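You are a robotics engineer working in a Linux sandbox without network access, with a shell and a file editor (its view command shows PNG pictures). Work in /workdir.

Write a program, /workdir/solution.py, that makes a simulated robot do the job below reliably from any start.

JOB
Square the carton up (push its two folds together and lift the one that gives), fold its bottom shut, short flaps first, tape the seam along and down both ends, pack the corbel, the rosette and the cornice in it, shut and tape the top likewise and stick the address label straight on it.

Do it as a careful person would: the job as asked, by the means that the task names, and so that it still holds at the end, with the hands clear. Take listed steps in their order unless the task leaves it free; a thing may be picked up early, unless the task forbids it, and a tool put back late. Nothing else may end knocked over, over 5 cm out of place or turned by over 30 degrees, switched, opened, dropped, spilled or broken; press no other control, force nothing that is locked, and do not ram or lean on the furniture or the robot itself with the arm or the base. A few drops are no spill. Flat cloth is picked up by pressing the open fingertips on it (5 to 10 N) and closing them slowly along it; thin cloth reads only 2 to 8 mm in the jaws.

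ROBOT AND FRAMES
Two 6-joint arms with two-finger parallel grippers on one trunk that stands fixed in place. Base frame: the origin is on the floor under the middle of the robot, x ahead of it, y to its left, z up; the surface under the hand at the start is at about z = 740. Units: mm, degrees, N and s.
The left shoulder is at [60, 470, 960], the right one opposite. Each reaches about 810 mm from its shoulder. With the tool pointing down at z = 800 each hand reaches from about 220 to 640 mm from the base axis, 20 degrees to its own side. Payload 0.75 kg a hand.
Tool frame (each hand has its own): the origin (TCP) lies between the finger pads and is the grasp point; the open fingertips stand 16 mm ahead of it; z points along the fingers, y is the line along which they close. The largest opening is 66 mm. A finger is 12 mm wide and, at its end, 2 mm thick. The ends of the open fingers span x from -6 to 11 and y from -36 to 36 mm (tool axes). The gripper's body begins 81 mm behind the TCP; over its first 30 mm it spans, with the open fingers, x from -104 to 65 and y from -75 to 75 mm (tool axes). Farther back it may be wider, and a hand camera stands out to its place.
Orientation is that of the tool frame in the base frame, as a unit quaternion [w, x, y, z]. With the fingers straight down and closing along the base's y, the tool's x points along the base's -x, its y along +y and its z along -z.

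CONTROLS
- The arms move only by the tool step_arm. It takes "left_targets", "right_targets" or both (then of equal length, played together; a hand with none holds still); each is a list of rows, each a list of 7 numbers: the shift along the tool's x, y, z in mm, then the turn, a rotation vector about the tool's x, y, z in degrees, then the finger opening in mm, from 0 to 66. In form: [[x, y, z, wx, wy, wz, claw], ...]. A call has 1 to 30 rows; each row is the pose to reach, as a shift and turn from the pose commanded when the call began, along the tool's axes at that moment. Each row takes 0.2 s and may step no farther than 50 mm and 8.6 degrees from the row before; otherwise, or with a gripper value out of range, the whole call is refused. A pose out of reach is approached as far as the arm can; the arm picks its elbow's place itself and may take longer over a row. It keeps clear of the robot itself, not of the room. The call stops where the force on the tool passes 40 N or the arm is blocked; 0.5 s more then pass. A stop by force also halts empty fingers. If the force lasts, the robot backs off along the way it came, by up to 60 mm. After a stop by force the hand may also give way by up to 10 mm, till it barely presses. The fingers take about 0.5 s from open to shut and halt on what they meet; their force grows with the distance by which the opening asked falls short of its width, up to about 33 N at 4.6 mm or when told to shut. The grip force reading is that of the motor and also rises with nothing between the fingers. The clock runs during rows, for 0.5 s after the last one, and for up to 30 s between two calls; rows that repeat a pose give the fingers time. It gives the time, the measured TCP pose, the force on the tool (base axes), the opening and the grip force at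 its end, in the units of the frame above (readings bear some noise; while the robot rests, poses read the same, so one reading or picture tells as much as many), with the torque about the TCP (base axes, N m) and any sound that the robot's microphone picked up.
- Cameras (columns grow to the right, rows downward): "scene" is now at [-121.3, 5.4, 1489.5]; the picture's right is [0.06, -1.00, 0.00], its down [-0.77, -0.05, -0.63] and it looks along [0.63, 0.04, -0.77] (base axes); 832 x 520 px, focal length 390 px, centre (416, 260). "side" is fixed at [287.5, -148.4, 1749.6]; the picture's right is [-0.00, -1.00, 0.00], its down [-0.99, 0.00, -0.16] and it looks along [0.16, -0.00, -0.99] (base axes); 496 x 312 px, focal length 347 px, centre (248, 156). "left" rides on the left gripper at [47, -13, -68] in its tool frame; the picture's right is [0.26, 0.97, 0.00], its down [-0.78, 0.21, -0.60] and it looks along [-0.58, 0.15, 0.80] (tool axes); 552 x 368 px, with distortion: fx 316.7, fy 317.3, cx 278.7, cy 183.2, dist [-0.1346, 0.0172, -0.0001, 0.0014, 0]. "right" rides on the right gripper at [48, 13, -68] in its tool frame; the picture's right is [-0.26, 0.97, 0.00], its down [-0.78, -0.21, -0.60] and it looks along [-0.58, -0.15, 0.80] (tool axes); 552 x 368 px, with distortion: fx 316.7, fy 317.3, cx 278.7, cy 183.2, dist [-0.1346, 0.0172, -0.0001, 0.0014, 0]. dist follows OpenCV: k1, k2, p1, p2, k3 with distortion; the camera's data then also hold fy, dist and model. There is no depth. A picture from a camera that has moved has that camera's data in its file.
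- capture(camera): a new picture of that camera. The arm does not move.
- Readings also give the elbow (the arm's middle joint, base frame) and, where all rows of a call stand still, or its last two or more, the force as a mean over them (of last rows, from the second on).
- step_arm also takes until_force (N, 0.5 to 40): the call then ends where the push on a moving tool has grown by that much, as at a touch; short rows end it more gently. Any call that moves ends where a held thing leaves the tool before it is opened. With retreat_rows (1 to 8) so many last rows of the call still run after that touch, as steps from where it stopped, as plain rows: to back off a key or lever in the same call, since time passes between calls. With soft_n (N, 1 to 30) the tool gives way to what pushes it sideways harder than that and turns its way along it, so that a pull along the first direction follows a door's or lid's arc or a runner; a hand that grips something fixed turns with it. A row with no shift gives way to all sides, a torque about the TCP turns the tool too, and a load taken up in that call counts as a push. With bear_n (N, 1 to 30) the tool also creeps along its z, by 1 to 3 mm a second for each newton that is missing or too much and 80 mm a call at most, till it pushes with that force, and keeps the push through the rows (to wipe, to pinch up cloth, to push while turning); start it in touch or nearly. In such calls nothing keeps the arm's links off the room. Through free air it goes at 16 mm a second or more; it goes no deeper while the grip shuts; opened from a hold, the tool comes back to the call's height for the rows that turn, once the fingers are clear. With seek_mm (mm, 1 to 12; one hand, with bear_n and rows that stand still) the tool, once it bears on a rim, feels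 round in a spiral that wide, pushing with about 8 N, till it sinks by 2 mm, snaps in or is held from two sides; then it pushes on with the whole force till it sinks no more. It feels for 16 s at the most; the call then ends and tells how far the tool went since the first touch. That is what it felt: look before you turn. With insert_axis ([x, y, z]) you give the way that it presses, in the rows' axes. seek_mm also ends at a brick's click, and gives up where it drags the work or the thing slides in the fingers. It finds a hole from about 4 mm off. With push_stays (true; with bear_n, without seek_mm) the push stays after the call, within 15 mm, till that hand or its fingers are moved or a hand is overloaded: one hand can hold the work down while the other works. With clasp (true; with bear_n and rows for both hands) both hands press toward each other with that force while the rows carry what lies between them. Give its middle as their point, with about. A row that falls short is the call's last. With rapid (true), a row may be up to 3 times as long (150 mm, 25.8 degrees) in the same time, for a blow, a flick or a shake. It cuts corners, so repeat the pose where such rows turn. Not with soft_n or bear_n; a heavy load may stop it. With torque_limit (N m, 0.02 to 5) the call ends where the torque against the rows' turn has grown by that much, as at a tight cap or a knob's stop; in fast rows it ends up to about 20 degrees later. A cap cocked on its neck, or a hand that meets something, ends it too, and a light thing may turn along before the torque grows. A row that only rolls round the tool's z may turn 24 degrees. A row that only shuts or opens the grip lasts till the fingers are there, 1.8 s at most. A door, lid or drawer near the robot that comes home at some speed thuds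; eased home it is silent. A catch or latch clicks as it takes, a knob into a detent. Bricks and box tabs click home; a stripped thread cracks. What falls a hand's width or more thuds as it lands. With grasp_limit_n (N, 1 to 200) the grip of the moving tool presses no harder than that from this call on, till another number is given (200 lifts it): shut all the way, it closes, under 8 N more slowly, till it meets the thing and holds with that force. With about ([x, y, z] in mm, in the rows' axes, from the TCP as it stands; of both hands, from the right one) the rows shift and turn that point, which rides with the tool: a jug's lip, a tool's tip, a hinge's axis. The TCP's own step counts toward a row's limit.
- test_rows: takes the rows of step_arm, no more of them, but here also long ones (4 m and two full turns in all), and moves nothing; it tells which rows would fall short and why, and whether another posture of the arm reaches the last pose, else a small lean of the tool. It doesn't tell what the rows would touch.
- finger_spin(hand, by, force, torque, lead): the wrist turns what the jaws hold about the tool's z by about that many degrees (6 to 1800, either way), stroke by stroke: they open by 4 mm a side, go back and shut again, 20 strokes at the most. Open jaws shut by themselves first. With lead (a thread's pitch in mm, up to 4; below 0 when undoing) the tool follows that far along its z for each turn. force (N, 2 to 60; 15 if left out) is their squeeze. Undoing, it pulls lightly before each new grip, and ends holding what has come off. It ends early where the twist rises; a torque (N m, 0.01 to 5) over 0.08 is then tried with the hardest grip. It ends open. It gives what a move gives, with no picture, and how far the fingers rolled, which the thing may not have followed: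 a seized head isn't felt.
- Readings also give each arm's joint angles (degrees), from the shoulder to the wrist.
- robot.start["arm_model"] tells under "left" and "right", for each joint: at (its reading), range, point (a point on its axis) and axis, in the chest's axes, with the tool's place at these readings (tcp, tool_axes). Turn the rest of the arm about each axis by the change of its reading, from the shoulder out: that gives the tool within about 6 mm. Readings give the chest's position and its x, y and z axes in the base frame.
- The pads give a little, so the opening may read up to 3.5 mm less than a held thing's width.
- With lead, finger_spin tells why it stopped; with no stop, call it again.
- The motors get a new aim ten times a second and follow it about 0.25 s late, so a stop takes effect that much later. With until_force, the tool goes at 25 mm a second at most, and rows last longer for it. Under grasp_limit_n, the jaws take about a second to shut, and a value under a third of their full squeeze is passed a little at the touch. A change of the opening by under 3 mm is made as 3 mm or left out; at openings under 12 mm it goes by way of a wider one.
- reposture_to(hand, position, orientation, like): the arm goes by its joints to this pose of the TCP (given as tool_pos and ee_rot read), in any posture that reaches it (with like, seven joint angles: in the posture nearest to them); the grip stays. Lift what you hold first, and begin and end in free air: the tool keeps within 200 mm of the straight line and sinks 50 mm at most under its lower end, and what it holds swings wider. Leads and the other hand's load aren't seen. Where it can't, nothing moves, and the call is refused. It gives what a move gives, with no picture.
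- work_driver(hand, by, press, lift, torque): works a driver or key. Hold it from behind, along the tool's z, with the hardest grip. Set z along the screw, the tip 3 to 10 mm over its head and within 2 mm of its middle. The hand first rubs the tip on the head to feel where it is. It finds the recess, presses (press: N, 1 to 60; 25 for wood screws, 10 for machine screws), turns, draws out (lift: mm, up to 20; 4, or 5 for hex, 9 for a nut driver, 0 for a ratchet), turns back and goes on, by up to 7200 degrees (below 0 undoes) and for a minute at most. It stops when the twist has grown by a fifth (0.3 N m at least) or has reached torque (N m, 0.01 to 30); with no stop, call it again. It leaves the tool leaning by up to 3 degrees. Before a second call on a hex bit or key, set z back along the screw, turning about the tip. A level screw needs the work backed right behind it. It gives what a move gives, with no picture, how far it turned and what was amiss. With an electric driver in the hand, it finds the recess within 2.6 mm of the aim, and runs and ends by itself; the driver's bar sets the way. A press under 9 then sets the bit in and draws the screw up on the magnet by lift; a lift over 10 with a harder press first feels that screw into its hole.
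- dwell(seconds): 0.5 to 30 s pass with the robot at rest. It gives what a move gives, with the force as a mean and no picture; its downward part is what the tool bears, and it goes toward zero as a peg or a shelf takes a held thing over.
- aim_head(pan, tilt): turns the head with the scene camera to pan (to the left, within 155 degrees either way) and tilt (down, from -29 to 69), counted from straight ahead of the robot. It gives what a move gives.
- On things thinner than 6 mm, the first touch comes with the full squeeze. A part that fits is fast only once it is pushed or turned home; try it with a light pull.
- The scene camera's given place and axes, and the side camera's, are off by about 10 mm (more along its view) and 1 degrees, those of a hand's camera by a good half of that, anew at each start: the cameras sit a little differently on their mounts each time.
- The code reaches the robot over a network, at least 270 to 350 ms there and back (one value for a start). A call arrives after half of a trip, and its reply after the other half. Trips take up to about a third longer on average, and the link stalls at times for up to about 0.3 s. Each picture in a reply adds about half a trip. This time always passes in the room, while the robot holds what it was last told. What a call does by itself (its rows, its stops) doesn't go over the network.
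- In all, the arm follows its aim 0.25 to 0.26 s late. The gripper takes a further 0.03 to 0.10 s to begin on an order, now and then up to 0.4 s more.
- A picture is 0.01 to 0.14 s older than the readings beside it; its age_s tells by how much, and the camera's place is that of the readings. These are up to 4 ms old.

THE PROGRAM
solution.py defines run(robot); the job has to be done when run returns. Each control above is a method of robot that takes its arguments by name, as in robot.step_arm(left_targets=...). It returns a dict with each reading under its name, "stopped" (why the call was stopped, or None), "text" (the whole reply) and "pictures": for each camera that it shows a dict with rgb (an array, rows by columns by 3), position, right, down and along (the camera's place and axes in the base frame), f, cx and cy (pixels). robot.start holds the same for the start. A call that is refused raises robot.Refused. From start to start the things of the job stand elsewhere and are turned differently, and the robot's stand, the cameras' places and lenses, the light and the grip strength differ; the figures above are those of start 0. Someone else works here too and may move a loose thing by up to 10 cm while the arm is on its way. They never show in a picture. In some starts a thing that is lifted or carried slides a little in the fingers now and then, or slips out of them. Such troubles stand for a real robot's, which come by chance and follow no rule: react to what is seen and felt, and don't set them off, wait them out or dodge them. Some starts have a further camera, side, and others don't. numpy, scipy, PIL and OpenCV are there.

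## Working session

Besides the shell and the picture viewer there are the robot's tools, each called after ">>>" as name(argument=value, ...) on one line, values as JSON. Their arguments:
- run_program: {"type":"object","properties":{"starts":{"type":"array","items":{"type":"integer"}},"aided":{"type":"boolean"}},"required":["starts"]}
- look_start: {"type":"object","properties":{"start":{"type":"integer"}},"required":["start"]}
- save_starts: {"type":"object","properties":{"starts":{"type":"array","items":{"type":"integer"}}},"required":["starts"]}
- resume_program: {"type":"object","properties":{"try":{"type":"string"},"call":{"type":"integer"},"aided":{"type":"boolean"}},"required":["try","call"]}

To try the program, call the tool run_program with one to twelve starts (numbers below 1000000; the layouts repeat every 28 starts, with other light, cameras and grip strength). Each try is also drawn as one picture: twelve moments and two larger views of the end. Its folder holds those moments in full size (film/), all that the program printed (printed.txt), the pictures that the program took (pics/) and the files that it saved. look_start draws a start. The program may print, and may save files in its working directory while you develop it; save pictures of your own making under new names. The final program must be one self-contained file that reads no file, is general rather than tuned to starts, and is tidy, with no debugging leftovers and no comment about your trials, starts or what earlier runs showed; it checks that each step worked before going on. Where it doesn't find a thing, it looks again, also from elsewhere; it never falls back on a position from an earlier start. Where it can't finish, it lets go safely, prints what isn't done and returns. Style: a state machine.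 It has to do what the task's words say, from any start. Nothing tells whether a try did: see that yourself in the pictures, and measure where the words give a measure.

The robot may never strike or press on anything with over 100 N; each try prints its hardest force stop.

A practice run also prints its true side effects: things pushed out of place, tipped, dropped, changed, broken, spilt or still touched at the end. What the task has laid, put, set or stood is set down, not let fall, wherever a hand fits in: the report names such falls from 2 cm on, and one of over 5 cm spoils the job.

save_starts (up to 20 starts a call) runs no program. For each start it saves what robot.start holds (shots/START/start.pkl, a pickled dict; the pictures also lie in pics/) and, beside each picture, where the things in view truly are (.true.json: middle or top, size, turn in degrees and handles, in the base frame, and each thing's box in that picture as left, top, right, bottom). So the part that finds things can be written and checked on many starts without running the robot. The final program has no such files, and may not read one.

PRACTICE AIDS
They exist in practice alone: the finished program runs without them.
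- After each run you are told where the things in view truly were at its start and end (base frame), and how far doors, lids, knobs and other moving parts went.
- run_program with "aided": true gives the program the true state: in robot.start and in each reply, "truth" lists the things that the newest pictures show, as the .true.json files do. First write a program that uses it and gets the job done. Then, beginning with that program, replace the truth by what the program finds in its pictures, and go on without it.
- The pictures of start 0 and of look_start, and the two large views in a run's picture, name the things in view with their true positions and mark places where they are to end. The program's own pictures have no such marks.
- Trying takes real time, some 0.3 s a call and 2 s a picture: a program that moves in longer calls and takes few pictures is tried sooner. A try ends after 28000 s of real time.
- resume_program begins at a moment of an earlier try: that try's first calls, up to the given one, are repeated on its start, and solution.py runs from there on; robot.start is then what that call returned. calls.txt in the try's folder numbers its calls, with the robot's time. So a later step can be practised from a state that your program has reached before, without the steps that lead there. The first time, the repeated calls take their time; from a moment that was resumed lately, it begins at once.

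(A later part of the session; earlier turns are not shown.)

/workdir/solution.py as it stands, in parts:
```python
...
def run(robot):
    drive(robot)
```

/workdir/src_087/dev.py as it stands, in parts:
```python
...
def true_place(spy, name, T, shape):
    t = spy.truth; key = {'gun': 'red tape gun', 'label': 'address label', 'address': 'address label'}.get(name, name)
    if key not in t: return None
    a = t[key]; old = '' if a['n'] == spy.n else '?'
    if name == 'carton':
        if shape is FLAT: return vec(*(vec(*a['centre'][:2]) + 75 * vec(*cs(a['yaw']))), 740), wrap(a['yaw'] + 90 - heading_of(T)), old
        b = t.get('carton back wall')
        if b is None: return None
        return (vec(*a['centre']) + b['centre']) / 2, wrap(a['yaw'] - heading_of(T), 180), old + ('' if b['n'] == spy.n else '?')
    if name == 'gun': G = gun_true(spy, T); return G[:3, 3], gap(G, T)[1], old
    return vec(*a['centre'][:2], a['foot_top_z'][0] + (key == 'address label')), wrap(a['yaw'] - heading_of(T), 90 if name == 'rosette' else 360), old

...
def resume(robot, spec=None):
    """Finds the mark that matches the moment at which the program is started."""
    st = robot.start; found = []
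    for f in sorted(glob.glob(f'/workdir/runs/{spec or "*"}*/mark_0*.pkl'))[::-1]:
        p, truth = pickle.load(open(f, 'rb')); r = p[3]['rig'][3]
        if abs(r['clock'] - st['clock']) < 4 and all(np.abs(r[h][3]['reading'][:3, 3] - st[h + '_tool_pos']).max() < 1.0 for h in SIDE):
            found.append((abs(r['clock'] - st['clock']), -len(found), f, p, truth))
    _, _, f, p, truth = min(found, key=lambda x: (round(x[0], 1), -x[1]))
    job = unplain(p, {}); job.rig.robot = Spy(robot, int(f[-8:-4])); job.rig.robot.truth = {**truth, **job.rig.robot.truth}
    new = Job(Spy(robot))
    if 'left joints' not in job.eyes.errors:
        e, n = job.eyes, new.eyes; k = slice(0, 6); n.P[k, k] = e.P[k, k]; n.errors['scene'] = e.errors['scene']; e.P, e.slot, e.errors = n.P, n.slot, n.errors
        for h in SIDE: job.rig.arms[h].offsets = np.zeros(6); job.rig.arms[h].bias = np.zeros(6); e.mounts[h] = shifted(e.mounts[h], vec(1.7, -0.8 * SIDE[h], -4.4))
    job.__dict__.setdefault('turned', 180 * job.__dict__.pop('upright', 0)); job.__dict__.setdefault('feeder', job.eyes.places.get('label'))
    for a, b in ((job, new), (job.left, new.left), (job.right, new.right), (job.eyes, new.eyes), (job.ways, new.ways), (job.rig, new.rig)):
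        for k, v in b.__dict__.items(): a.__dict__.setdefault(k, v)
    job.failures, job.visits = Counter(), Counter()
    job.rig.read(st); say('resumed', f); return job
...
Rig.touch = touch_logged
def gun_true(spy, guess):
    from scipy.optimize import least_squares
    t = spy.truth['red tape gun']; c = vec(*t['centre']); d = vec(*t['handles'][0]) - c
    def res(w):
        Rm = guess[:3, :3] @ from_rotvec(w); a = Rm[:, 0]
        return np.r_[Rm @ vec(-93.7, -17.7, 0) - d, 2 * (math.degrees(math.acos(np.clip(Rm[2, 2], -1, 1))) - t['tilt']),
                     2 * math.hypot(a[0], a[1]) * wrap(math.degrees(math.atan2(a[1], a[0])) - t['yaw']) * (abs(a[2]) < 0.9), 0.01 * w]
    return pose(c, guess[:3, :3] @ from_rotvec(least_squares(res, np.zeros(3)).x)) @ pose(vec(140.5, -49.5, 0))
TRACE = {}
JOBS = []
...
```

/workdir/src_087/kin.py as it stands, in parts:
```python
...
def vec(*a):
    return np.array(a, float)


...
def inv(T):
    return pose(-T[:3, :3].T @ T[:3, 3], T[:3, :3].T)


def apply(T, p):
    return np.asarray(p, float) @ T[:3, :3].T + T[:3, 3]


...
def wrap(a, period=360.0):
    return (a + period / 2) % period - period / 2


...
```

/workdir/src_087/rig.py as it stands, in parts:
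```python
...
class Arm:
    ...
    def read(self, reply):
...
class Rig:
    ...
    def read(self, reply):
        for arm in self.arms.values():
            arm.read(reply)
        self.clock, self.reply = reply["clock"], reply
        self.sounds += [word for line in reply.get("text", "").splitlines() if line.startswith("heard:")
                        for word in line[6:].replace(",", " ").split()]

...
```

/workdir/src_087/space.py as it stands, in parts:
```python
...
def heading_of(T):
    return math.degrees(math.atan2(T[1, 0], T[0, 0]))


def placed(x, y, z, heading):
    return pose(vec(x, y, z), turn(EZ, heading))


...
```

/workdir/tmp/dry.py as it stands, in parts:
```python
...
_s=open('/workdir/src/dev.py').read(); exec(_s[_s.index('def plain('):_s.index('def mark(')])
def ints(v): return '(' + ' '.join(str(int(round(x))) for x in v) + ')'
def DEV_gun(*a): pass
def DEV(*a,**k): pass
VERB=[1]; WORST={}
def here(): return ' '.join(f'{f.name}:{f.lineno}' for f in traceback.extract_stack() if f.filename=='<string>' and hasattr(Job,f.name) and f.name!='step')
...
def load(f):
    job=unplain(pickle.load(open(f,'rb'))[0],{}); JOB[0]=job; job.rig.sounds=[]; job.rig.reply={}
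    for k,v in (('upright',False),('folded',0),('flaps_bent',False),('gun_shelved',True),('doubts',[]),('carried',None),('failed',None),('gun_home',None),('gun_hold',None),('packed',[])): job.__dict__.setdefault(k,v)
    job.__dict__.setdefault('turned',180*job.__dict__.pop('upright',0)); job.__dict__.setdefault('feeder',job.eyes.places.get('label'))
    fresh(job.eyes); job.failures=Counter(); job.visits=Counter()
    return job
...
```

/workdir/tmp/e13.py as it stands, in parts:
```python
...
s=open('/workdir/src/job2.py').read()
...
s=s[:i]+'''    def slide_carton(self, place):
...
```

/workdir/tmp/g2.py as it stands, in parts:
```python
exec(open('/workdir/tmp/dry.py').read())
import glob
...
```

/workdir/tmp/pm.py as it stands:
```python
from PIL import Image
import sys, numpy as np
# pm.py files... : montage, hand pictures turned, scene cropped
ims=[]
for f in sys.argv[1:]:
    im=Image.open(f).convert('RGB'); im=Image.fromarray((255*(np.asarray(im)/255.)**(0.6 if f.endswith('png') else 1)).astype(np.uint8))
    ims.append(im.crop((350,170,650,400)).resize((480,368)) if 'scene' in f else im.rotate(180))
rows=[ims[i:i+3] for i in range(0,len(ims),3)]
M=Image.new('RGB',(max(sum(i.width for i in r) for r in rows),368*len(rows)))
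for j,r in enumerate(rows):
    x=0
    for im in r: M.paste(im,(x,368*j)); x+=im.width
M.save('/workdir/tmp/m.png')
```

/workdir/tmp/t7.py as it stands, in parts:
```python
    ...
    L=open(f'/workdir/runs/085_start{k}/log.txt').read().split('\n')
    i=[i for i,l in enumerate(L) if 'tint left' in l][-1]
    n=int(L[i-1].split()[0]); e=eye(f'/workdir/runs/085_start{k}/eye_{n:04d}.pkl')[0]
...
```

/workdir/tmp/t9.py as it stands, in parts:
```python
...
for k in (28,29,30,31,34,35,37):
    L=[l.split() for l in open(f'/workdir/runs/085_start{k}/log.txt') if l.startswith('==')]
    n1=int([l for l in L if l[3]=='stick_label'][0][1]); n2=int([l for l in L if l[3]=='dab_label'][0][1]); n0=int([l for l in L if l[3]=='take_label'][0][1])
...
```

View /workdir/tmp/m.png

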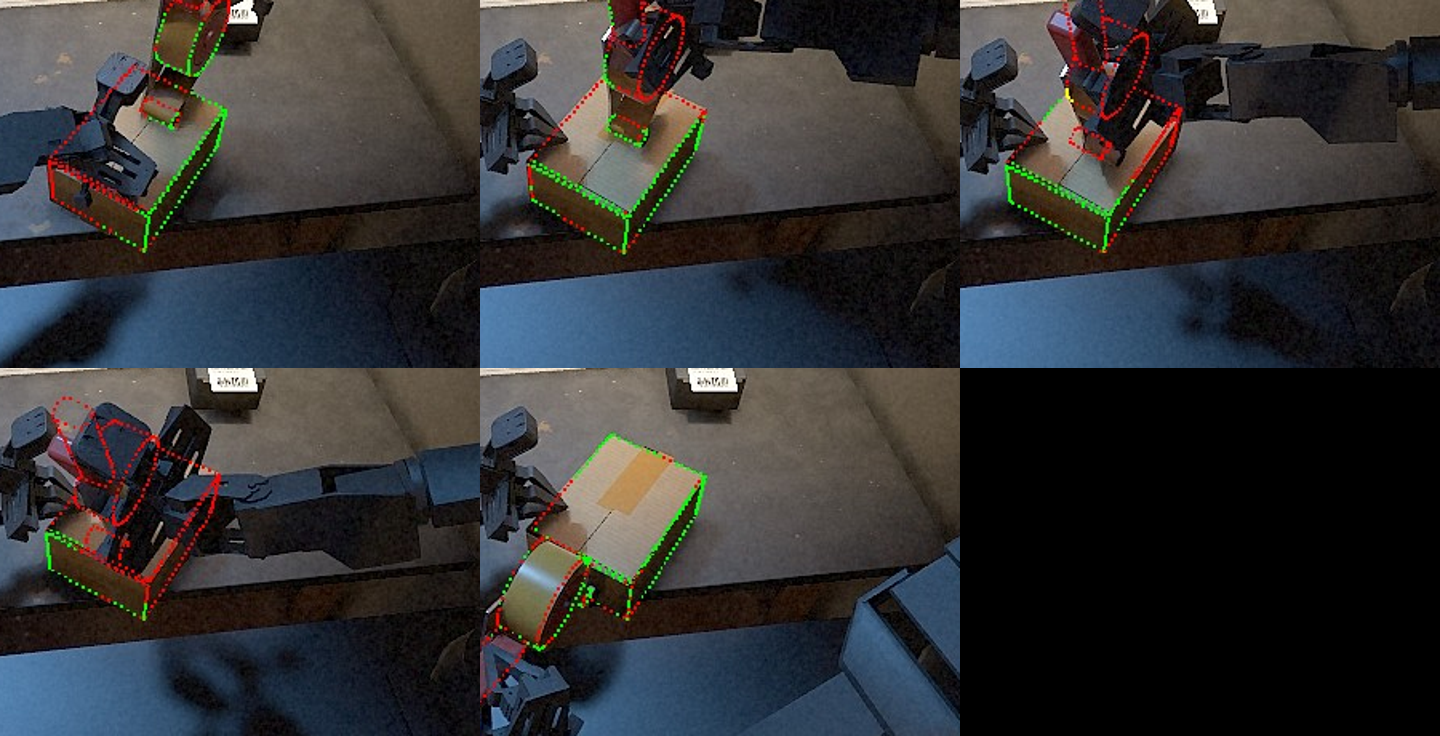

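```bash
cd /workdir/tmp; cat > t10.py <<'E'
exec(open('/workdir/tmp/dry.py').read())
import glob,re
exec(_s[_s.index('def gun_true('):_s.index('TRACE = {}')])
class S: pass
for d in sorted(glob.glob('/workdir/runs/'+sys.argv[1])):
    L=open(d+'/log.txt').read().split('\n'); out=[]; st=None; rows=[]
    for l in L:
        if l.startswith('=='): st=l.split()[3]; 
        if l.startswith('==') and out: rows.append(' '.join(out)); out=[]
        m=re.match(r'  (\d+) s gun (ok|NO) \S+ n(\d+) at\((\S+) (\S+) (\S+)\)',l)
        if 'tint scene' in l and rows: rows[-1]+=' BAD' if min(map(int,l.split()[2:]))<20 else ''
        if 'tint left' in l and rows: rows[-1]+=' LEG' if min(map(int,l.split()[2:]))<8 else ''
        if m and st=='tape' and int(m[6])>800:
            p,cam,free,t=pickle.load(open(f'{d}/eye_{int(m[1]):04d}.pkl','rb')); s=S(); s.truth=t
            T=p[3]['places']['gun']; C=p[3]['places']['carton']; G=gun_true(s,T)
            Ct=placed(*((vec(*t['carton']['centre'])+t['carton back wall']['centre'])/2), heading_of(C)+wrap(t['carton']['yaw']-heading_of(C),180))
            if t['carton back wall']['n']!=t['carton']['n']:
                c=vec(*t['carton']['centre']); n=Ct[:3,1]; Ct[:3,3]=c-75*n*np.sign((c-C[:3,3])@n)
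            k=inv(Ct)@G; e=apply(inv(C),vec(*map(float,m.groups()[3:])))
            if k[2,3]<67 or 1: out.append(f"{k[0,3]:.0f}:{k[1,3]:+.0f}({e[1]:+.0f}{'' if m[2]=='ok' else '?'})y{math.degrees(math.atan2(-k[0,2],-k[1,2]))*1:.0f}c{math.degrees(math.asin(k[2,2])):.0f}")
    print(d[-11:]); [print('   ',r.split(' ',2)[2]) for r in rows if r.count(' ')>3]
E
python3 t10.py '087_start*'
```

```text
087_start36
    79:-7(-8)y-0c1 35:-11(-7)y-3c1 0:-11(-8)y2c0 -29:-14(-9)y1c1 -56:-14(-8)y0c0 -79:-15(-17)y1c0 -143:-6(+0)y-2c-2
    40:-10(-9)y-1c-0 2:-12(-8)y-2c-0 -29:-22(-0?)y-1c1 -72:-28(-2?)y-4c2 -140:-23(-8)y-5c-2 BAD LEG
    38:-3(+5)y-3c-3 -3:-16(-11)y-5c1 -36:-20(-2?)y-3c1 -58:-25(-5?)y-1c2 -136:-20(-7)y-3c-1 BAD LEG
    34:-1(-7)y6c-1 -4:-12(-8)y-0c1 -30:-22(-1?)y1c1 -59:-27(-3?)y-2c3 -139:-20(-8)y-4c-2 BAD LEG
087_start40
    101:+2(-1)y2c-1 46:-5(-3)y-2c-0 -6:-2(+1)y-1c-1 -48:-5(+2)y-2c-0 -87:-7(+2?)y-3c-0 -139:-5(+4)y-3c-2
    49:+7(-3)y9c-1 -2:-3(+1)y1c-1 -42:-4(-2)y-1c-0 -80:-1(+2?)y-2c-1 -135:-2(+2)y-4c-1
087_start42
    90:-3(-1)y-2c-1 43:-1(-3)y2c-2 -13:-7(-1)y0c-2 -59:-11(-6)y-1c-1 -88:-9(-0?)y-1c-2 -138:-10(-0)y-3c-3
087_start43
    70:-1(-1)y0c-3 35:-4(-5)y1c-3 -3:-10(-0?)y-1c-2 -51:-13(+0?)y1c-2 -60:-20(-4?)y0c0 -130:-20(-9)y0c-4 BAD LEG
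    78:-6(-4)y-1c-1 33:-3(-7)y5c0 -11:-11(-8)y1c0 -57:-11(-6)y-1c-0 -87:-11(+2?)y-2c-0 -141:-10(-1)y-2c-3 LEG
    76:-4(-4)y1c-1 33:-8(-8)y1c0 -4:-8(-2)y-1c-1 -51:-13(-7)y-0c0 -80:-18(+2?)y-1c1 -141:-11(-1)y-2c-3 LEG
    30:-3(-8)y5c0 -6:-12(-5)y0c1 -54:-14(+0?)y-1c-0 -75:-19(-1?)y-1c1 -139:-19(-13)y-1c-2 BAD
    30:-7(-10)y5c0 -4:-10(-6)y-1c-1 -31:-19(-2?)y-1c1 -65:-23(-4?)y0c1 -135:-17(-10)y-3c-1 BAD
    32:-6(-7)y2c0 -6:-10(-5)y3c0 -52:-15(+1?)y0c0 -73:-19(-2?)y1c1 -139:-12(-8)y-1c-4 BAD
087_start44
    93:-1(-4)y2c-2 39:-1(-3)y2c-1 -13:-1(+4)y1c-2 -61:-4(+1)y-0c-1 -94:-1(-2)y-1c-3 -136:+1(+5)y-6c-3
087_start45
    89:-1(-2)y1c-0 44:-3(-3)y0c-1 -1:-5(-5)y-1c-1 -44:-6(-5)y-0c-1 -87:-3(+3?)y0c-3 -140:-1(+7)y-4c-4
    41:-7(-7)y-1c-0 -11:-9(-10)y1c0 -53:-7(+2?)y1c-1 -84:-8(+1?)y-0c-1 -135:-9(-3)y-2c-3
087_start46
    98:+0(-0)y1c-1 44:+4(-3)y7c-1 -8:-3(-1)y-0c-1 -57:-1(+0)y-2c-1 -87:+1(+3?)y-1c-2 -139:+3(+4)y-4c-4
087_start47
    104:+10(+5)y4c-3 45:-1(+2)y-4c-1 -9:+3(+3)y-0c-2 -51:-1(+0)y-2c-1 -85:-1(+0?)y1c-2 -139:-2(-1)y-2c-4
    45:-8(-2)y-3c-0 -8:-1(+1)y-0c-1 -51:-4(-3)y0c0 -87:-3(+0?)y2c-1 -138:-4(+1)y-1c-3
087_start48
    98:+2(-0)y2c-1 43:-1(-0)y-1c-1 -10:-0(+2)y-0c-2 -53:-5(+0)y-3c-0 -84:-3(+2)y-2c-1 -142:-2(+1)y-4c-2
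    47:-5(-3)y-1c-0 -7:-3(-3)y1c-1 -55:-8(-3)y-1c-0 -93:-3(+3?)y-2c-2 -144:-3(+3)y-4c-3
087_start49
    95:+4(+1)y1c-2 49:+1(+0)y1c-2 1:-1(+3)y-0c-3 -40:-6(-1)y-1c-1 -80:-8(+2?)y-3c-1 -143:-7(+5)y-5c-3
    48:-2(-4)y1c-1 1:-2(+1)y2c-1 -47:-2(-4)y-0c-1 -83:-3(+3?)y0c-2 -136:-3(+1)y-3c-3
087_start50
    99:+0(-3)y2c-1 42:-11(-3)y-5c-0 -9:-9(-4)y-1c-0 -51:-9(-5)y1c0 -82:-8(+2?)y-0c0 -139:-5(+5)y-2c-2
    44:-6(-6)y-0c-0 -4:-8(-6)y2c0 -46:-12(-8)y-4c-0 -83:-14(+2?)y-4c-0 -139:-15(-1)y-6c-1 BAD
    43:-2(-5)y1c-1 -10:-5(-2)y1c-1 -49:-11(+0?)y-1c0 -74:-14(-1?)y1c0 -136:-17(-4)y-2c-3
087_start51
    104:+1(-0)y2c-2 47:-3(-1)y-2c-1 -2:-2(+3)y0c-2 -47:-9(-2)y-3c-0 -83:-7(-3)y-7c-0 -142:-0(+3)y-7c0
    49:+1(-3)y2c-1 -1:-2(-0)y-0c-1 -44:-5(-2)y-1c-0 -81:-5(+1?)y-2c-0 -137:-0(+4)y-2c-3
```

```bash
cd /workdir/runs/087_start42; sed -n '/STOP 307/,/STOP 338/p' log.txt | cut -c1-170; grep -E "^30[1-9] " trace.txt | cut -c1-150; ls ov_03[0-3]*; python3 - <<'E'
from PIL import Image
import glob
fs=[f for f in sorted(glob.glob('ov_*.jpg')) if 310<int(f[3:7])<337]
M=Image.new('RGB',(1560,650))
for i,f in enumerate(fs[:6]):
    im=Image.open(f); im=im.resize((520,325)) if 'scene' in f else im.rotate(180).resize((488,325)); M.paste(im,(520*(i%3),325*(i//3)))
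M.save('/workdir/tmp/m.png')
E
```

```text
   STOP 307 ['stopped in row 21 (right hand): the held thing left the tool; the commanded pose is now the mea'] tape:2060 put_gun_back:2067
  end 310 c(424 -70 864) y143.0 t90 L=87 b[90 90? 90? 90?] t[0? -0? -2? 1?] 
TROUBLE 310 tape Trouble('a move was stopped (stopped in row 21 (right hand): the held thing left the tool)') tape:2060 put_gun_back:2067 transit:1246 go:808 move_logged:
== 311 t626 recover
   STOP 338 ['stopped in row 18 (right hand): the arm was blocked; the commanded pose is now the measured one'] recover:2403 find:1360 vantages:1352 view_from:1342
301 tape:2056 roll:1966  r w(-140 2 93) e(3 0 8) P(0 0 0) F(-2 3 -9) o22 snap 
302 tape:2058  l w(-85 141 78) e(0 -1 0) P(0 0 0) F(12 0 -2) o0  
304 tape:2059 rest:1336  l w(-355 401 118) e(-2 1 -3) P(0 0 0) F(6 3 2) o66  
ov_0319_scene.jpg
ov_0321_scene.jpg
ov_0323_scene.jpg
ov_0325_scene.jpg
ov_0327_right.jpg
ov_0330_right.jpg
ov_0333_left.jpg
ov_0336_left.jpg
```

View /workdir/tmp/m.png

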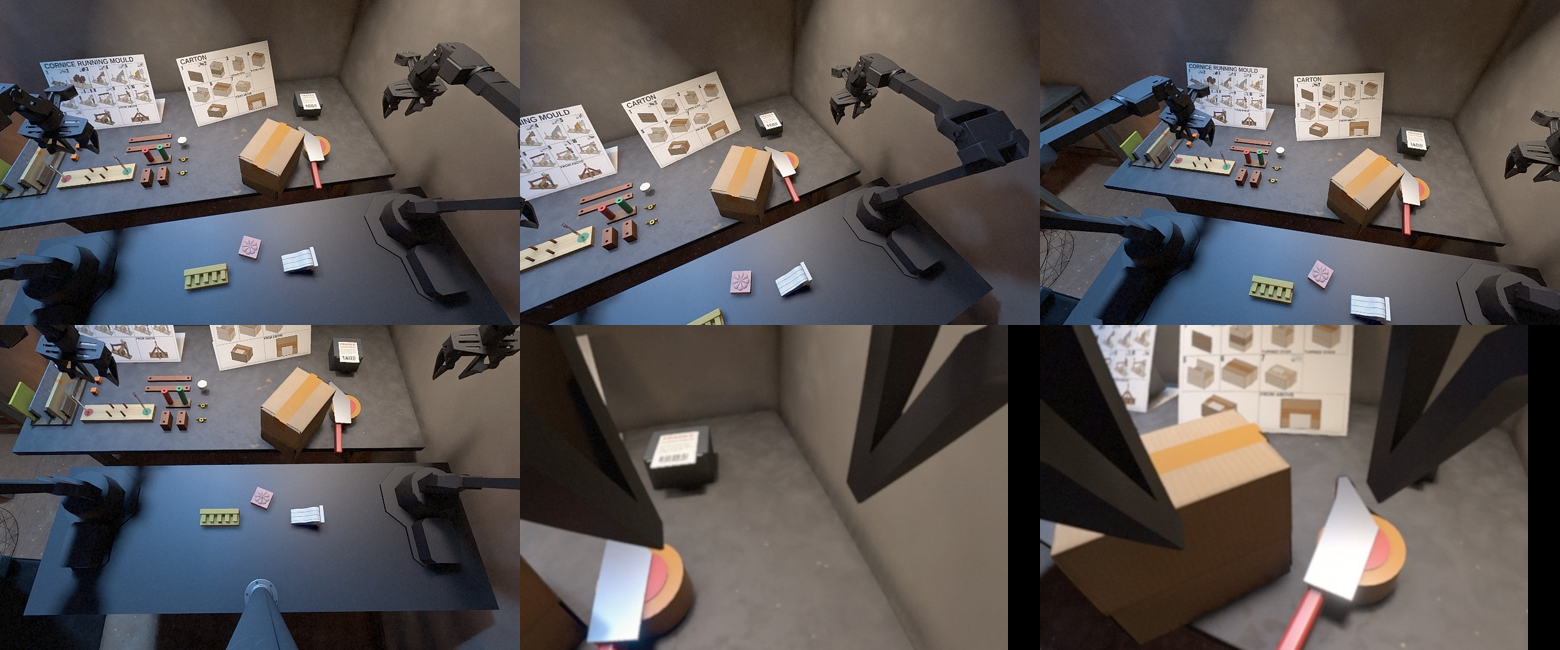

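```bash
cd /workdir/runs; for d in 085_start{28,29,30,31,34,35,37,39} 087_start{36,40,43,45,47,48,49,50,51}; do echo -n "${d:9} "; grep -E " stick_label:[0-9]+ " $d/trace.txt | grep -v transit| grep -v rest| tail -5 | grep -oE "e\([^)]*\)|F\([^)]*\)|o[0-9]+ " | tr '\n' ' '; echo; done; grep -E "^51[2-8] " 087_start49/trace.txt | cut -c1-140; sed -n '/TROUBLE 521/,/== .* tape/p' 087_start49/log.txt | cut -c1-200; ls -la 087_start49 | grep -v -E "eye_|mark_|ov_"
```

```text
28 e(2 0 1) F(5 -8 4) o0  e(2 0 1) F(2 -2 1) o14  e(1 -1 1) F(5 -10 3) o14  e(1 0 1) F(6 -9 2) o14  e(2 0 -3) F(1 -1 -5) o14  
29 e(3 -1 1) F(5 -10 3) o0  e(4 -1 1) F(1 -2 1) o14  e(3 1 1) F(5 -9 3) o14  e(3 2 0) F(6 -10 4) o14  e(2 0 -2) F(0 0 -6) o14  
30 e(4 2 1) F(3 -6 4) o0  e(4 2 1) F(1 -4 2) o14  e(4 1 1) F(5 -10 1) o14  e(3 0 1) F(7 -11 2) o14  e(3 -1 -3) F(0 0 -5) o14  
31 e(4 -1 -1) F(4 -8 3) o0  e(4 0 -2) F(4 -7 3) o14  e(5 0 -2) F(4 -8 2) o14  e(5 0 -2) F(4 -8 3) o14  e(5 -1 -5) F(-1 1 -6) o14  
34 e(3 0 2) F(4 -7 4) o0  e(3 0 1) F(5 -8 3) o14  e(3 0 2) F(4 -8 2) o14  e(3 -1 2) F(5 -9 3) o14  e(3 -1 -2) F(0 1 -6) o14  
35 e(1 -2 -1) F(5 -9 4) o0  e(1 -3 -3) F(5 -8 4) o14  e(1 -3 -3) F(7 -9 3) o14  e(2 -4 -3) F(8 -10 2) o14  e(3 -3 -5) F(-1 3 -6) o14  
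37 e(2 0 0) F(3 -8 5) o0  e(2 0 0) F(2 -3 0) o14  e(0 -1 0) F(5 -9 3) o14  e(1 -1 0) F(7 -10 3) o14  e(1 -2 -4) F(0 1 -6) o14  
39 e(-1 0 -1) F(-1 5 -5) o0  e(5 -1 0) F(6 -7 3) o0  e(4 0 -1) F(2 -4 2) o14  e(3 -1 -2) F(6 -9 3) o14  e(4 -1 0) F(6 -9 3) o14  
36 e(5 -5 -5) F(3 -7 3) o0  e(4 -4 -6) F(2 -3 3) o14  e(5 -6 -5) F(4 -8 4) o14  e(0 -1 -5) F(4 -3 -2) o14  e(-2 -1 -1) F(1 0 -5) o14  
40 e(4 1 1) F(3 -7 3) o0  e(4 1 0) F(1 -2 0) o14  e(5 0 1) F(6 -8 4) o14  e(5 1 1) F(5 -7 3) o14  e(4 0 0) F(0 2 -5) o14  
43 e(5 0 1) F(4 -7 4) o0  e(6 0 1) F(1 -2 0) o14  e(4 0 1) F(4 -8 3) o14  e(5 1 2) F(5 -7 3) o14  e(6 1 0) F(-1 1 -6) o14  
45 e(2 -2 0) F(5 -10 4) o0  e(2 -1 -1) F(3 -6 3) o14  e(2 -2 -1) F(5 -9 1) o14  e(3 -1 -1) F(6 -9 2) o14  e(2 -2 -5) F(1 1 -4) o14  
47 e(4 2 3) F(4 -11 4) o0  e(4 2 2) F(2 -4 0) o14  e(3 2 2) F(5 -11 4) o14  e(4 0 1) F(6 -12 3) o14  e(2 1 -2) F(0 1 -5) o14  
48 e(3 0 0) F(4 -8 2) o0  e(3 0 -1) F(0 -2 0) o14  e(2 1 0) F(5 -7 2) o14  e(3 0 1) F(6 -7 3) o14  e(3 0 -4) F(1 1 -6) o14  
49 e(2 -1 0) F(-4 9 -4) o0  e(4 0 0) F(4 -6 3) o0  e(4 0 -1) F(1 -3 4) o14  e(4 0 -1) F(3 -7 3) o14  e(5 0 -1) F(4 -5 2) o14  
50 e(4 -1 -3) F(4 -7 1) o0  e(4 -1 -4) F(1 -3 1) o14  e(3 -1 -3) F(5 -7 3) o14  e(3 -1 -3) F(5 -7 3) o14  e(4 -2 -3) F(0 1 -6) o14  
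51 e(3 -1 1) F(4 -9 3) o0  e(3 0 -1) F(5 -9 2) o14  e(3 0 1) F(5 -10 2) o14  e(3 0 0) F(6 -8 3) o14  e(3 -1 -2) F(0 1 -5) o14  
513 fold_long_flaps:1871 fold_far_flap:1828 settled l w(-35 105 60) e(1 1 0) P(0 0 0) F(10 -3 -4) o0  
514 fold_long_flaps:1871 fold_far_flap:1834  l w(-35 64 59) e(-1 2 -2) P(0 -5 -1) F(-14 9 2) o0  
515 fold_long_flaps:1871 fold_far_flap:1834  l w(-35 50 53) e(4 15 -5) P(0 -5 -3) F(-12 11 4) o0  
516 fold_long_flaps:1871 fold_far_flap:1834  l w(-35 38 44) e(6 24 -9) P(0 -5 -5) F(-10 12 8) o0  
517 fold_long_flaps:1871 fold_far_flap:1834  l w(-35 29 32) e(8 34 -13) P(0 -4 -7) F(-12 14 13) o0  
TROUBLE 521 fold_top Trouble('a move was stopped (stopped in row 4 (left hand): the force on the tool passed its limit at 40 N (the readings are from after the stop))') fold_top:2244 fold_long_flaps:1
== 522 t997 recover
  530 s carton ok q0.61 n135 at(371 -153 791) h-31 tw(1 0 1 0 0 0) err(-6 -1 1) -1? c(341 -220 791) y150.0 t90 L=88? b[90? 90? 90? 90?] t[68? 95? 0 12?] 
== 531 t1021 fold_top
  534 r carton NO q0.46 n38 at(371 -153 791) h-31 tw(5 0 1 0 0 -1) err(-6 -1 1) -1 c(341 -220 791) y150.0 t90 L=88 b[90 90? 90 90] t[68 95 0 12] 
  touch 545 right True at-T (1 0 -6) tip (332 -186 825) bias (-2 2 -1 0 -1 0) F (0 -1 10)
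  546 s carton ok q0.60 n70 at(378 -124 791) h-40 tw(0 1 0 0 0 1) err(-7 1 1) 1 c(337 -185 790) y139.0 t90 L=88 b[90 90? 90 90] t[67 95 0 12] 
   STOP 562 ['stopped in row 2 (left hand): the held thing left the tool; the commanded pose is now the measu'] fold_top:2240 crease:1797
  573 s carton ok q0.72 n55 at(380 -129 791) h-39 tw(3 -5 1 0 0 1) err(-6 1 1) 1 c(338 -190 790) y140.0 t90 L=88 b[90 90? 90 90] t[99 98 0 -3] 
  578 l carton NO q0.47 n32 at(380 -129 791) h-39 tw(2 2 -2 -1 1 -1) err(-5 1 1) 1 c(338 -190 790) y140.0 t90 L=88 b[90 90? 90 90] t[99 98 0 -3] 
  touch 604 left True at-T (-1 1 -4) tip (333 -90 843) bias (2 -3 -1 0 0 0) F (-6 13 16)
  608 s carton ok q0.85 n70 at(380 -133 791) h-39 tw(0 -5 0 0 0 0) err(-5 -1 1) -0 c(339 -193 790) y141.0 t90 L=88 b[90 90? 90 90] t[90 98 90 90] 
== 609 t1152 tape
total 119104
drwxr-xr-x   4 agent agent   12288 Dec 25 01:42 .
drwxr-xr-x 143 agent agent    4096 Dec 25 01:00 ..
drwxr-xr-x   2 agent agent   36864 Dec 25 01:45 .link
-rw-r--r--   1 agent agent   17673 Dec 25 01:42 log.txt
drwxr-xr-x   2 agent agent   12288 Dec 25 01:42 pics
-rw-r--r--   1 agent agent       0 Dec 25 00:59 printed.txt
-rw-r--r--   1 agent agent  132843 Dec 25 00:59 solution.py
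-rw-r--r--   1 agent agent   46198 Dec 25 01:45 trace.txt
```

```bash
cd /workdir/runs/087_start49; grep -E "^  (5[01][0-9]|52[01]) |end 521" log.txt | cut -c1-200 | tail -4; python3 - <<'E'
import glob,os,subprocess
fs=sorted(glob.glob('pics/*.png')); 
tr=[i for i in range(len(fs)-2) if 'left' in fs[i] and 'right' in fs[i+1] and 'scene' in fs[i+2] and int(fs[i+2][5:8])-int(fs[i][5:8])==2]
print([fs[i] for i in tr]); i=tr[-1]
subprocess.run(['python3','/workdir/tmp/pm.py',*fs[i:i+3]])
E
```

```text
  506 s carton ok q0.71 n57 at(373 -129 792) h-39 tw(2 -5 1 0 0 2) err(-6 0 1) 1 c(332 -190 791) y140.0 t91 L=88 b[90 90 90 90] t[93 95 -0 -1] 
  509 l carton ok q0.62 n47 at(376 -128 791) h-39 tw(3 2 -1 -1 1 -1) err(-4 1 0) 1 c(333 -190 793) y140.0 t91 L=88 b[90 90 90 90] t[94 95 -0 -1] 
  end 521 c(335 -205 792) y144.0 t91 L=88 b[90 90? 90 90] t[94 95 -0 18] 
['pics/566_left.png']
```

View /workdir/tmp/m.png

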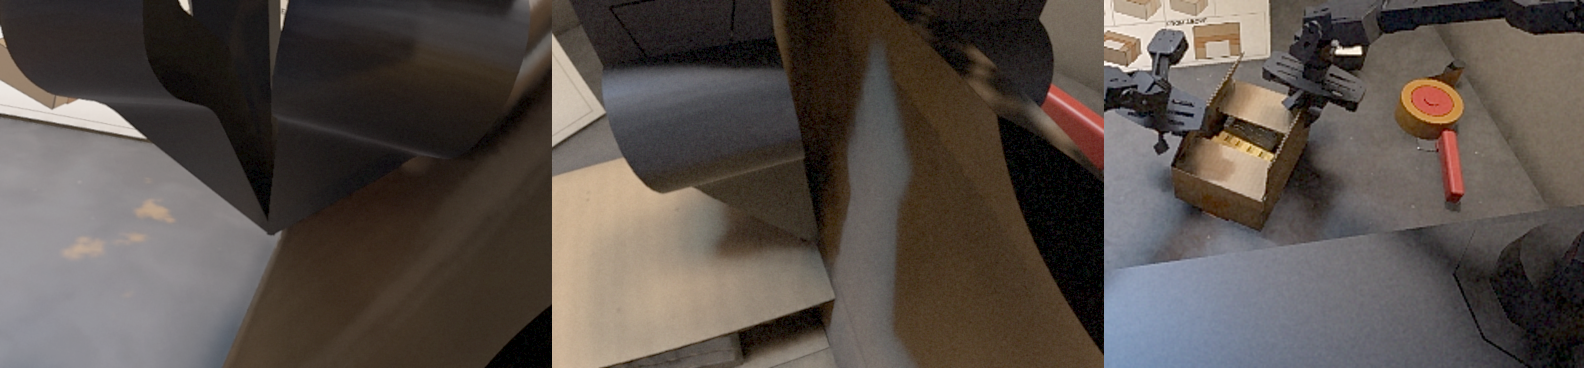

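```bash
cd /workdir/runs; f(){ awk -v a=$2 -v b=$3 '$1>a && $1<b' $1/trace.txt | grep -E " r w" | grep -E "lay|feel|roll|hover|to_edge" | sed -E 's/tape:[0-9]+ //; s/(lay_seam|feel|lay|to_edge|hover):[0-9]+ roll:[0-9]+/\1/' | cut -c1-110; }; f 087_start43 466 486; echo; f 087_start43 278 308;  grep -E "^  (47[0-9]|48[0-9]) s" 087_start43/log.txt | cut -c1-130
```

```text
468 to_edge  r w(-100 1 14) e(0 -1 -2) P(0 0 -6) F(4 -5 3) o22  
469 to_edge  r w(-108 1 14) e(0 -1 -2) P(0 0 -6) F(6 -5 2) o22  
470 to_edge  r w(-116 1 14) e(-15 -5 -14) P(0 0 -6) F(4 -3 -5) o22  
471 hover:1971  r w(-138 0 -15) e(-9 5 -4) P(0 0 0) F(7 -3 -3) o22  
472 hover:1971 settled r w(-138 0 -15) e(-4 0 -2) P(0 0 0) F(4 -2 -2) o22  
474 roll:1966  r w(-131 0 -15) e(-1 0 -5) P(0 0 0) F(-11 8 -9) o22  
475 feel  r w(-121 0 -15) e(4 -2 -3) P(3 0 0) F(-13 8 -8) o23  
476 feel  r w(-121 1 -15) e(11 -2 -3) P(5 0 0) F(-13 8 -7) o24  
477 feel  r w(-121 1 -15) e(6 -2 -3) P(5 0 0) F(-15 6 -8) o25  
478 feel  r w(-121 1 -15) e(4 -2 -4) P(5 0 0) F(-14 8 -7) o26  
479 lay  r w(-121 2 -51) e(3 -2 -1) P(5 0 0) F(-5 -1 0) o26  
480 feel  r w(-121 2 -15) e(10 -3 -7) P(7 0 0) F(-6 2 -12) o28  
481 feel  r w(-121 2 -15) e(4 -3 -3) P(7 0 0) F(-15 7 -8) o28  
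482 lay  r w(-121 2 -51) e(-1 0 8) P(7 0 0) F(-10 1 2) o29 snap 
483 roll:1966  r w(-140 2 93) e(3 1 0) P(0 0 0) F(-1 3 -8) o22  

289 hover:1971  r w(140 0 -35) e(2 -1 8) P(0 0 0) F(1 0 -1) o22  
290 hover:1971 settled r w(140 0 -35) e(0 -2 -1) P(0 0 0) F(-3 -3 -3) o22  
291 feel  r w(121 0 -38) e(-9 -1 -2) P(-4 0 0) F(15 10 -3) o22  
292 feel  r w(121 0 -38) e(-4 -2 -3) P(-4 0 0) F(16 11 -3) o22  
293 feel  r w(121 0 -38) e(-3 -2 -3) P(-4 0 0) F(15 10 -3) o22  
295 feel  r w(121 1 -38) e(-8 -1 -2) P(-5 0 0) F(16 10 -4) o24 rip 
296 feel  r w(121 1 -38) e(-4 0 -3) P(-5 0 0) F(18 10 -4) o24  
297 feel  r w(121 1 -38) e(-6 0 -4) P(-5 0 0) F(16 10 -3) o25  
298 lay  r w(121 0 -3) e(-5 -2 -6) P(-5 0 0) F(7 2 -10) o26  
299 to_edge  r w(121 0 10) e(-34 3 8) P(-5 0 0) F(-3 -2 -4) o22  
300 roll:1966  r w(95 0 10) e(-1 0 -2) P(0 0 0) F(9 11 -1) o22  
301 hover:1971  r w(99 0 26) e(-2 2 1) P(0 0 0) F(4 10 1) o22  
302 feel  r w(99 0 14) e(2 2 4) P(0 0 -4) F(4 6 8) o22 snap, rip 
304 feel  r w(97 -1 14) e(-9 1 0) P(0 0 -6) F(2 7 9) o22  
305 lay  r w(42 -1 14) e(5 -2 -1) P(0 0 -6) F(2 6 5) o22 rip 
  473 s carton ok q0.69 n100 at(380 -136 864) h-40 tw(0 1 0 0 0 0) err(6 4 0) -0 c(426 -83 864) y140.0 t90 L=87 b[91 90 90 90] t[0
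  473 s gun ok q0.55 n55 at(272 -46 894) h-35 tw(0 -3 -1 3 -1 -1) err(12 11 -1) -3
```

```bash
cd /workdir/runs; f(){ awk -v a=$2 -v b=$3 '$1>a && $1<b' $1/trace.txt | grep -E " r w" | grep -E "lay|feel|roll|hover|to_edge" | sed -E 's/tape:[0-9]+ //; s/(lay_seam|feel|lay|to_edge|hover):[0-9]+ roll:[0-9]+/\1/' | cut -c1-110; }; f 087_start43 333 347; python3 - <<'E'
from PIL import Image
import glob, numpy as np, pickle
ims=[]
for k,n in ((43,372),(43,511),(43,949)):
    for f in [f for f in sorted(glob.glob(f'087_start{k}/eye_*.pkl')) if n-12<int(f[-8:-4])<n]:
        p,cam,free,tr=pickle.load(open(f,'rb'))
        if p[3]['source']=='left': ims.append(Image.fromarray((255*(cam['rgb']/255.)**0.6).astype(np.uint8)).rotate(180))
M=Image.new('RGB',(552*3,368))
for i,im in enumerate(ims): M.paste(im,(552*i,0))
M.save('/workdir/tmp/m.png')
E
for d in 08[57]_start*; do echo -n "${d:9}: "; grep -E "lay:[0-9]+ roll.* r w\(-121 [-0-9]+ -51" $d/trace.txt | grep -oE "o[0-9]+ .*" | tr '\n' '|'; done
```

```text
335 roll:1966  r w(-131 0 -15) e(-3 1 -7) P(0 0 0) F(-12 8 -9) o22  
336 feel  r w(-121 0 -15) e(2 -2 -6) P(3 0 0) F(-14 8 -9) o24  
337 feel  r w(-121 1 -15) e(5 -2 -6) P(5 0 0) F(-12 8 -8) o25  
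338 feel  r w(-121 1 -15) e(1 -2 -7) P(5 0 0) F(-16 7 -8) o25  
339 lay  r w(-121 2 -51) e(2 -3 -2) P(5 0 0) F(-3 -3 -1) o25  
340 feel  r w(-121 2 -15) e(9 -3 -11) P(7 0 0) F(-5 2 -11) o27  
341 feel  r w(-121 2 -15) e(3 -4 -7) P(7 0 0) F(-16 8 -8) o28  
342 lay  r w(-121 3 -51) e(3 -4 -4) P(7 0 0) F(-7 -1 0) o28  
343 roll:1966  r w(-140 3 93) e(0 0 0) P(0 0 0) F(-1 3 -8) o22  
28: o23  |o23  |o24  |o22 rip, snap, rip |29: o22 rip |o22 rip, snap, rip |30: o22 rip |o22 rip, snap, rip |o22 rip, snap, rip |31: o22 rip |o22 rip, snap, rip |32: o22 rip |33: o22 rip |o22 rip, snap, rip |34: o22 rip |o22 rip, snap, rip |35: o22  |o23 rip |o23 rip, snap, rip |37: o22 rip |o22 rip, snap, rip |38: o22 rip |39: o22  |o22 rip |o22 rip |o22 rip, snap, rip |41: o22 rip |36: o26  |o28 snap |o25  |o28  |o26  |o28  |o25  |o28  |40: o22 rip |o22 rip, snap, rip |42: o24  |43: o25  |o28  |o26  |o29 snap |o26  |o28  |o25 snap, rip |o25 snap, rip |o25 snap, rip |44: o22 rip |45: o22 rip |o22 rip, snap, rip |46: o22 rip |47: o22 rip |o22 rip, snap, rip |48: o22 rip |o22 rip, snap, rip |49: o22 rip |o22 rip, snap, rip |50: o22 rip |o22  |o24  |o22 rip, snap, rip |51: o22 rip |o22 rip, snap, rip |
```

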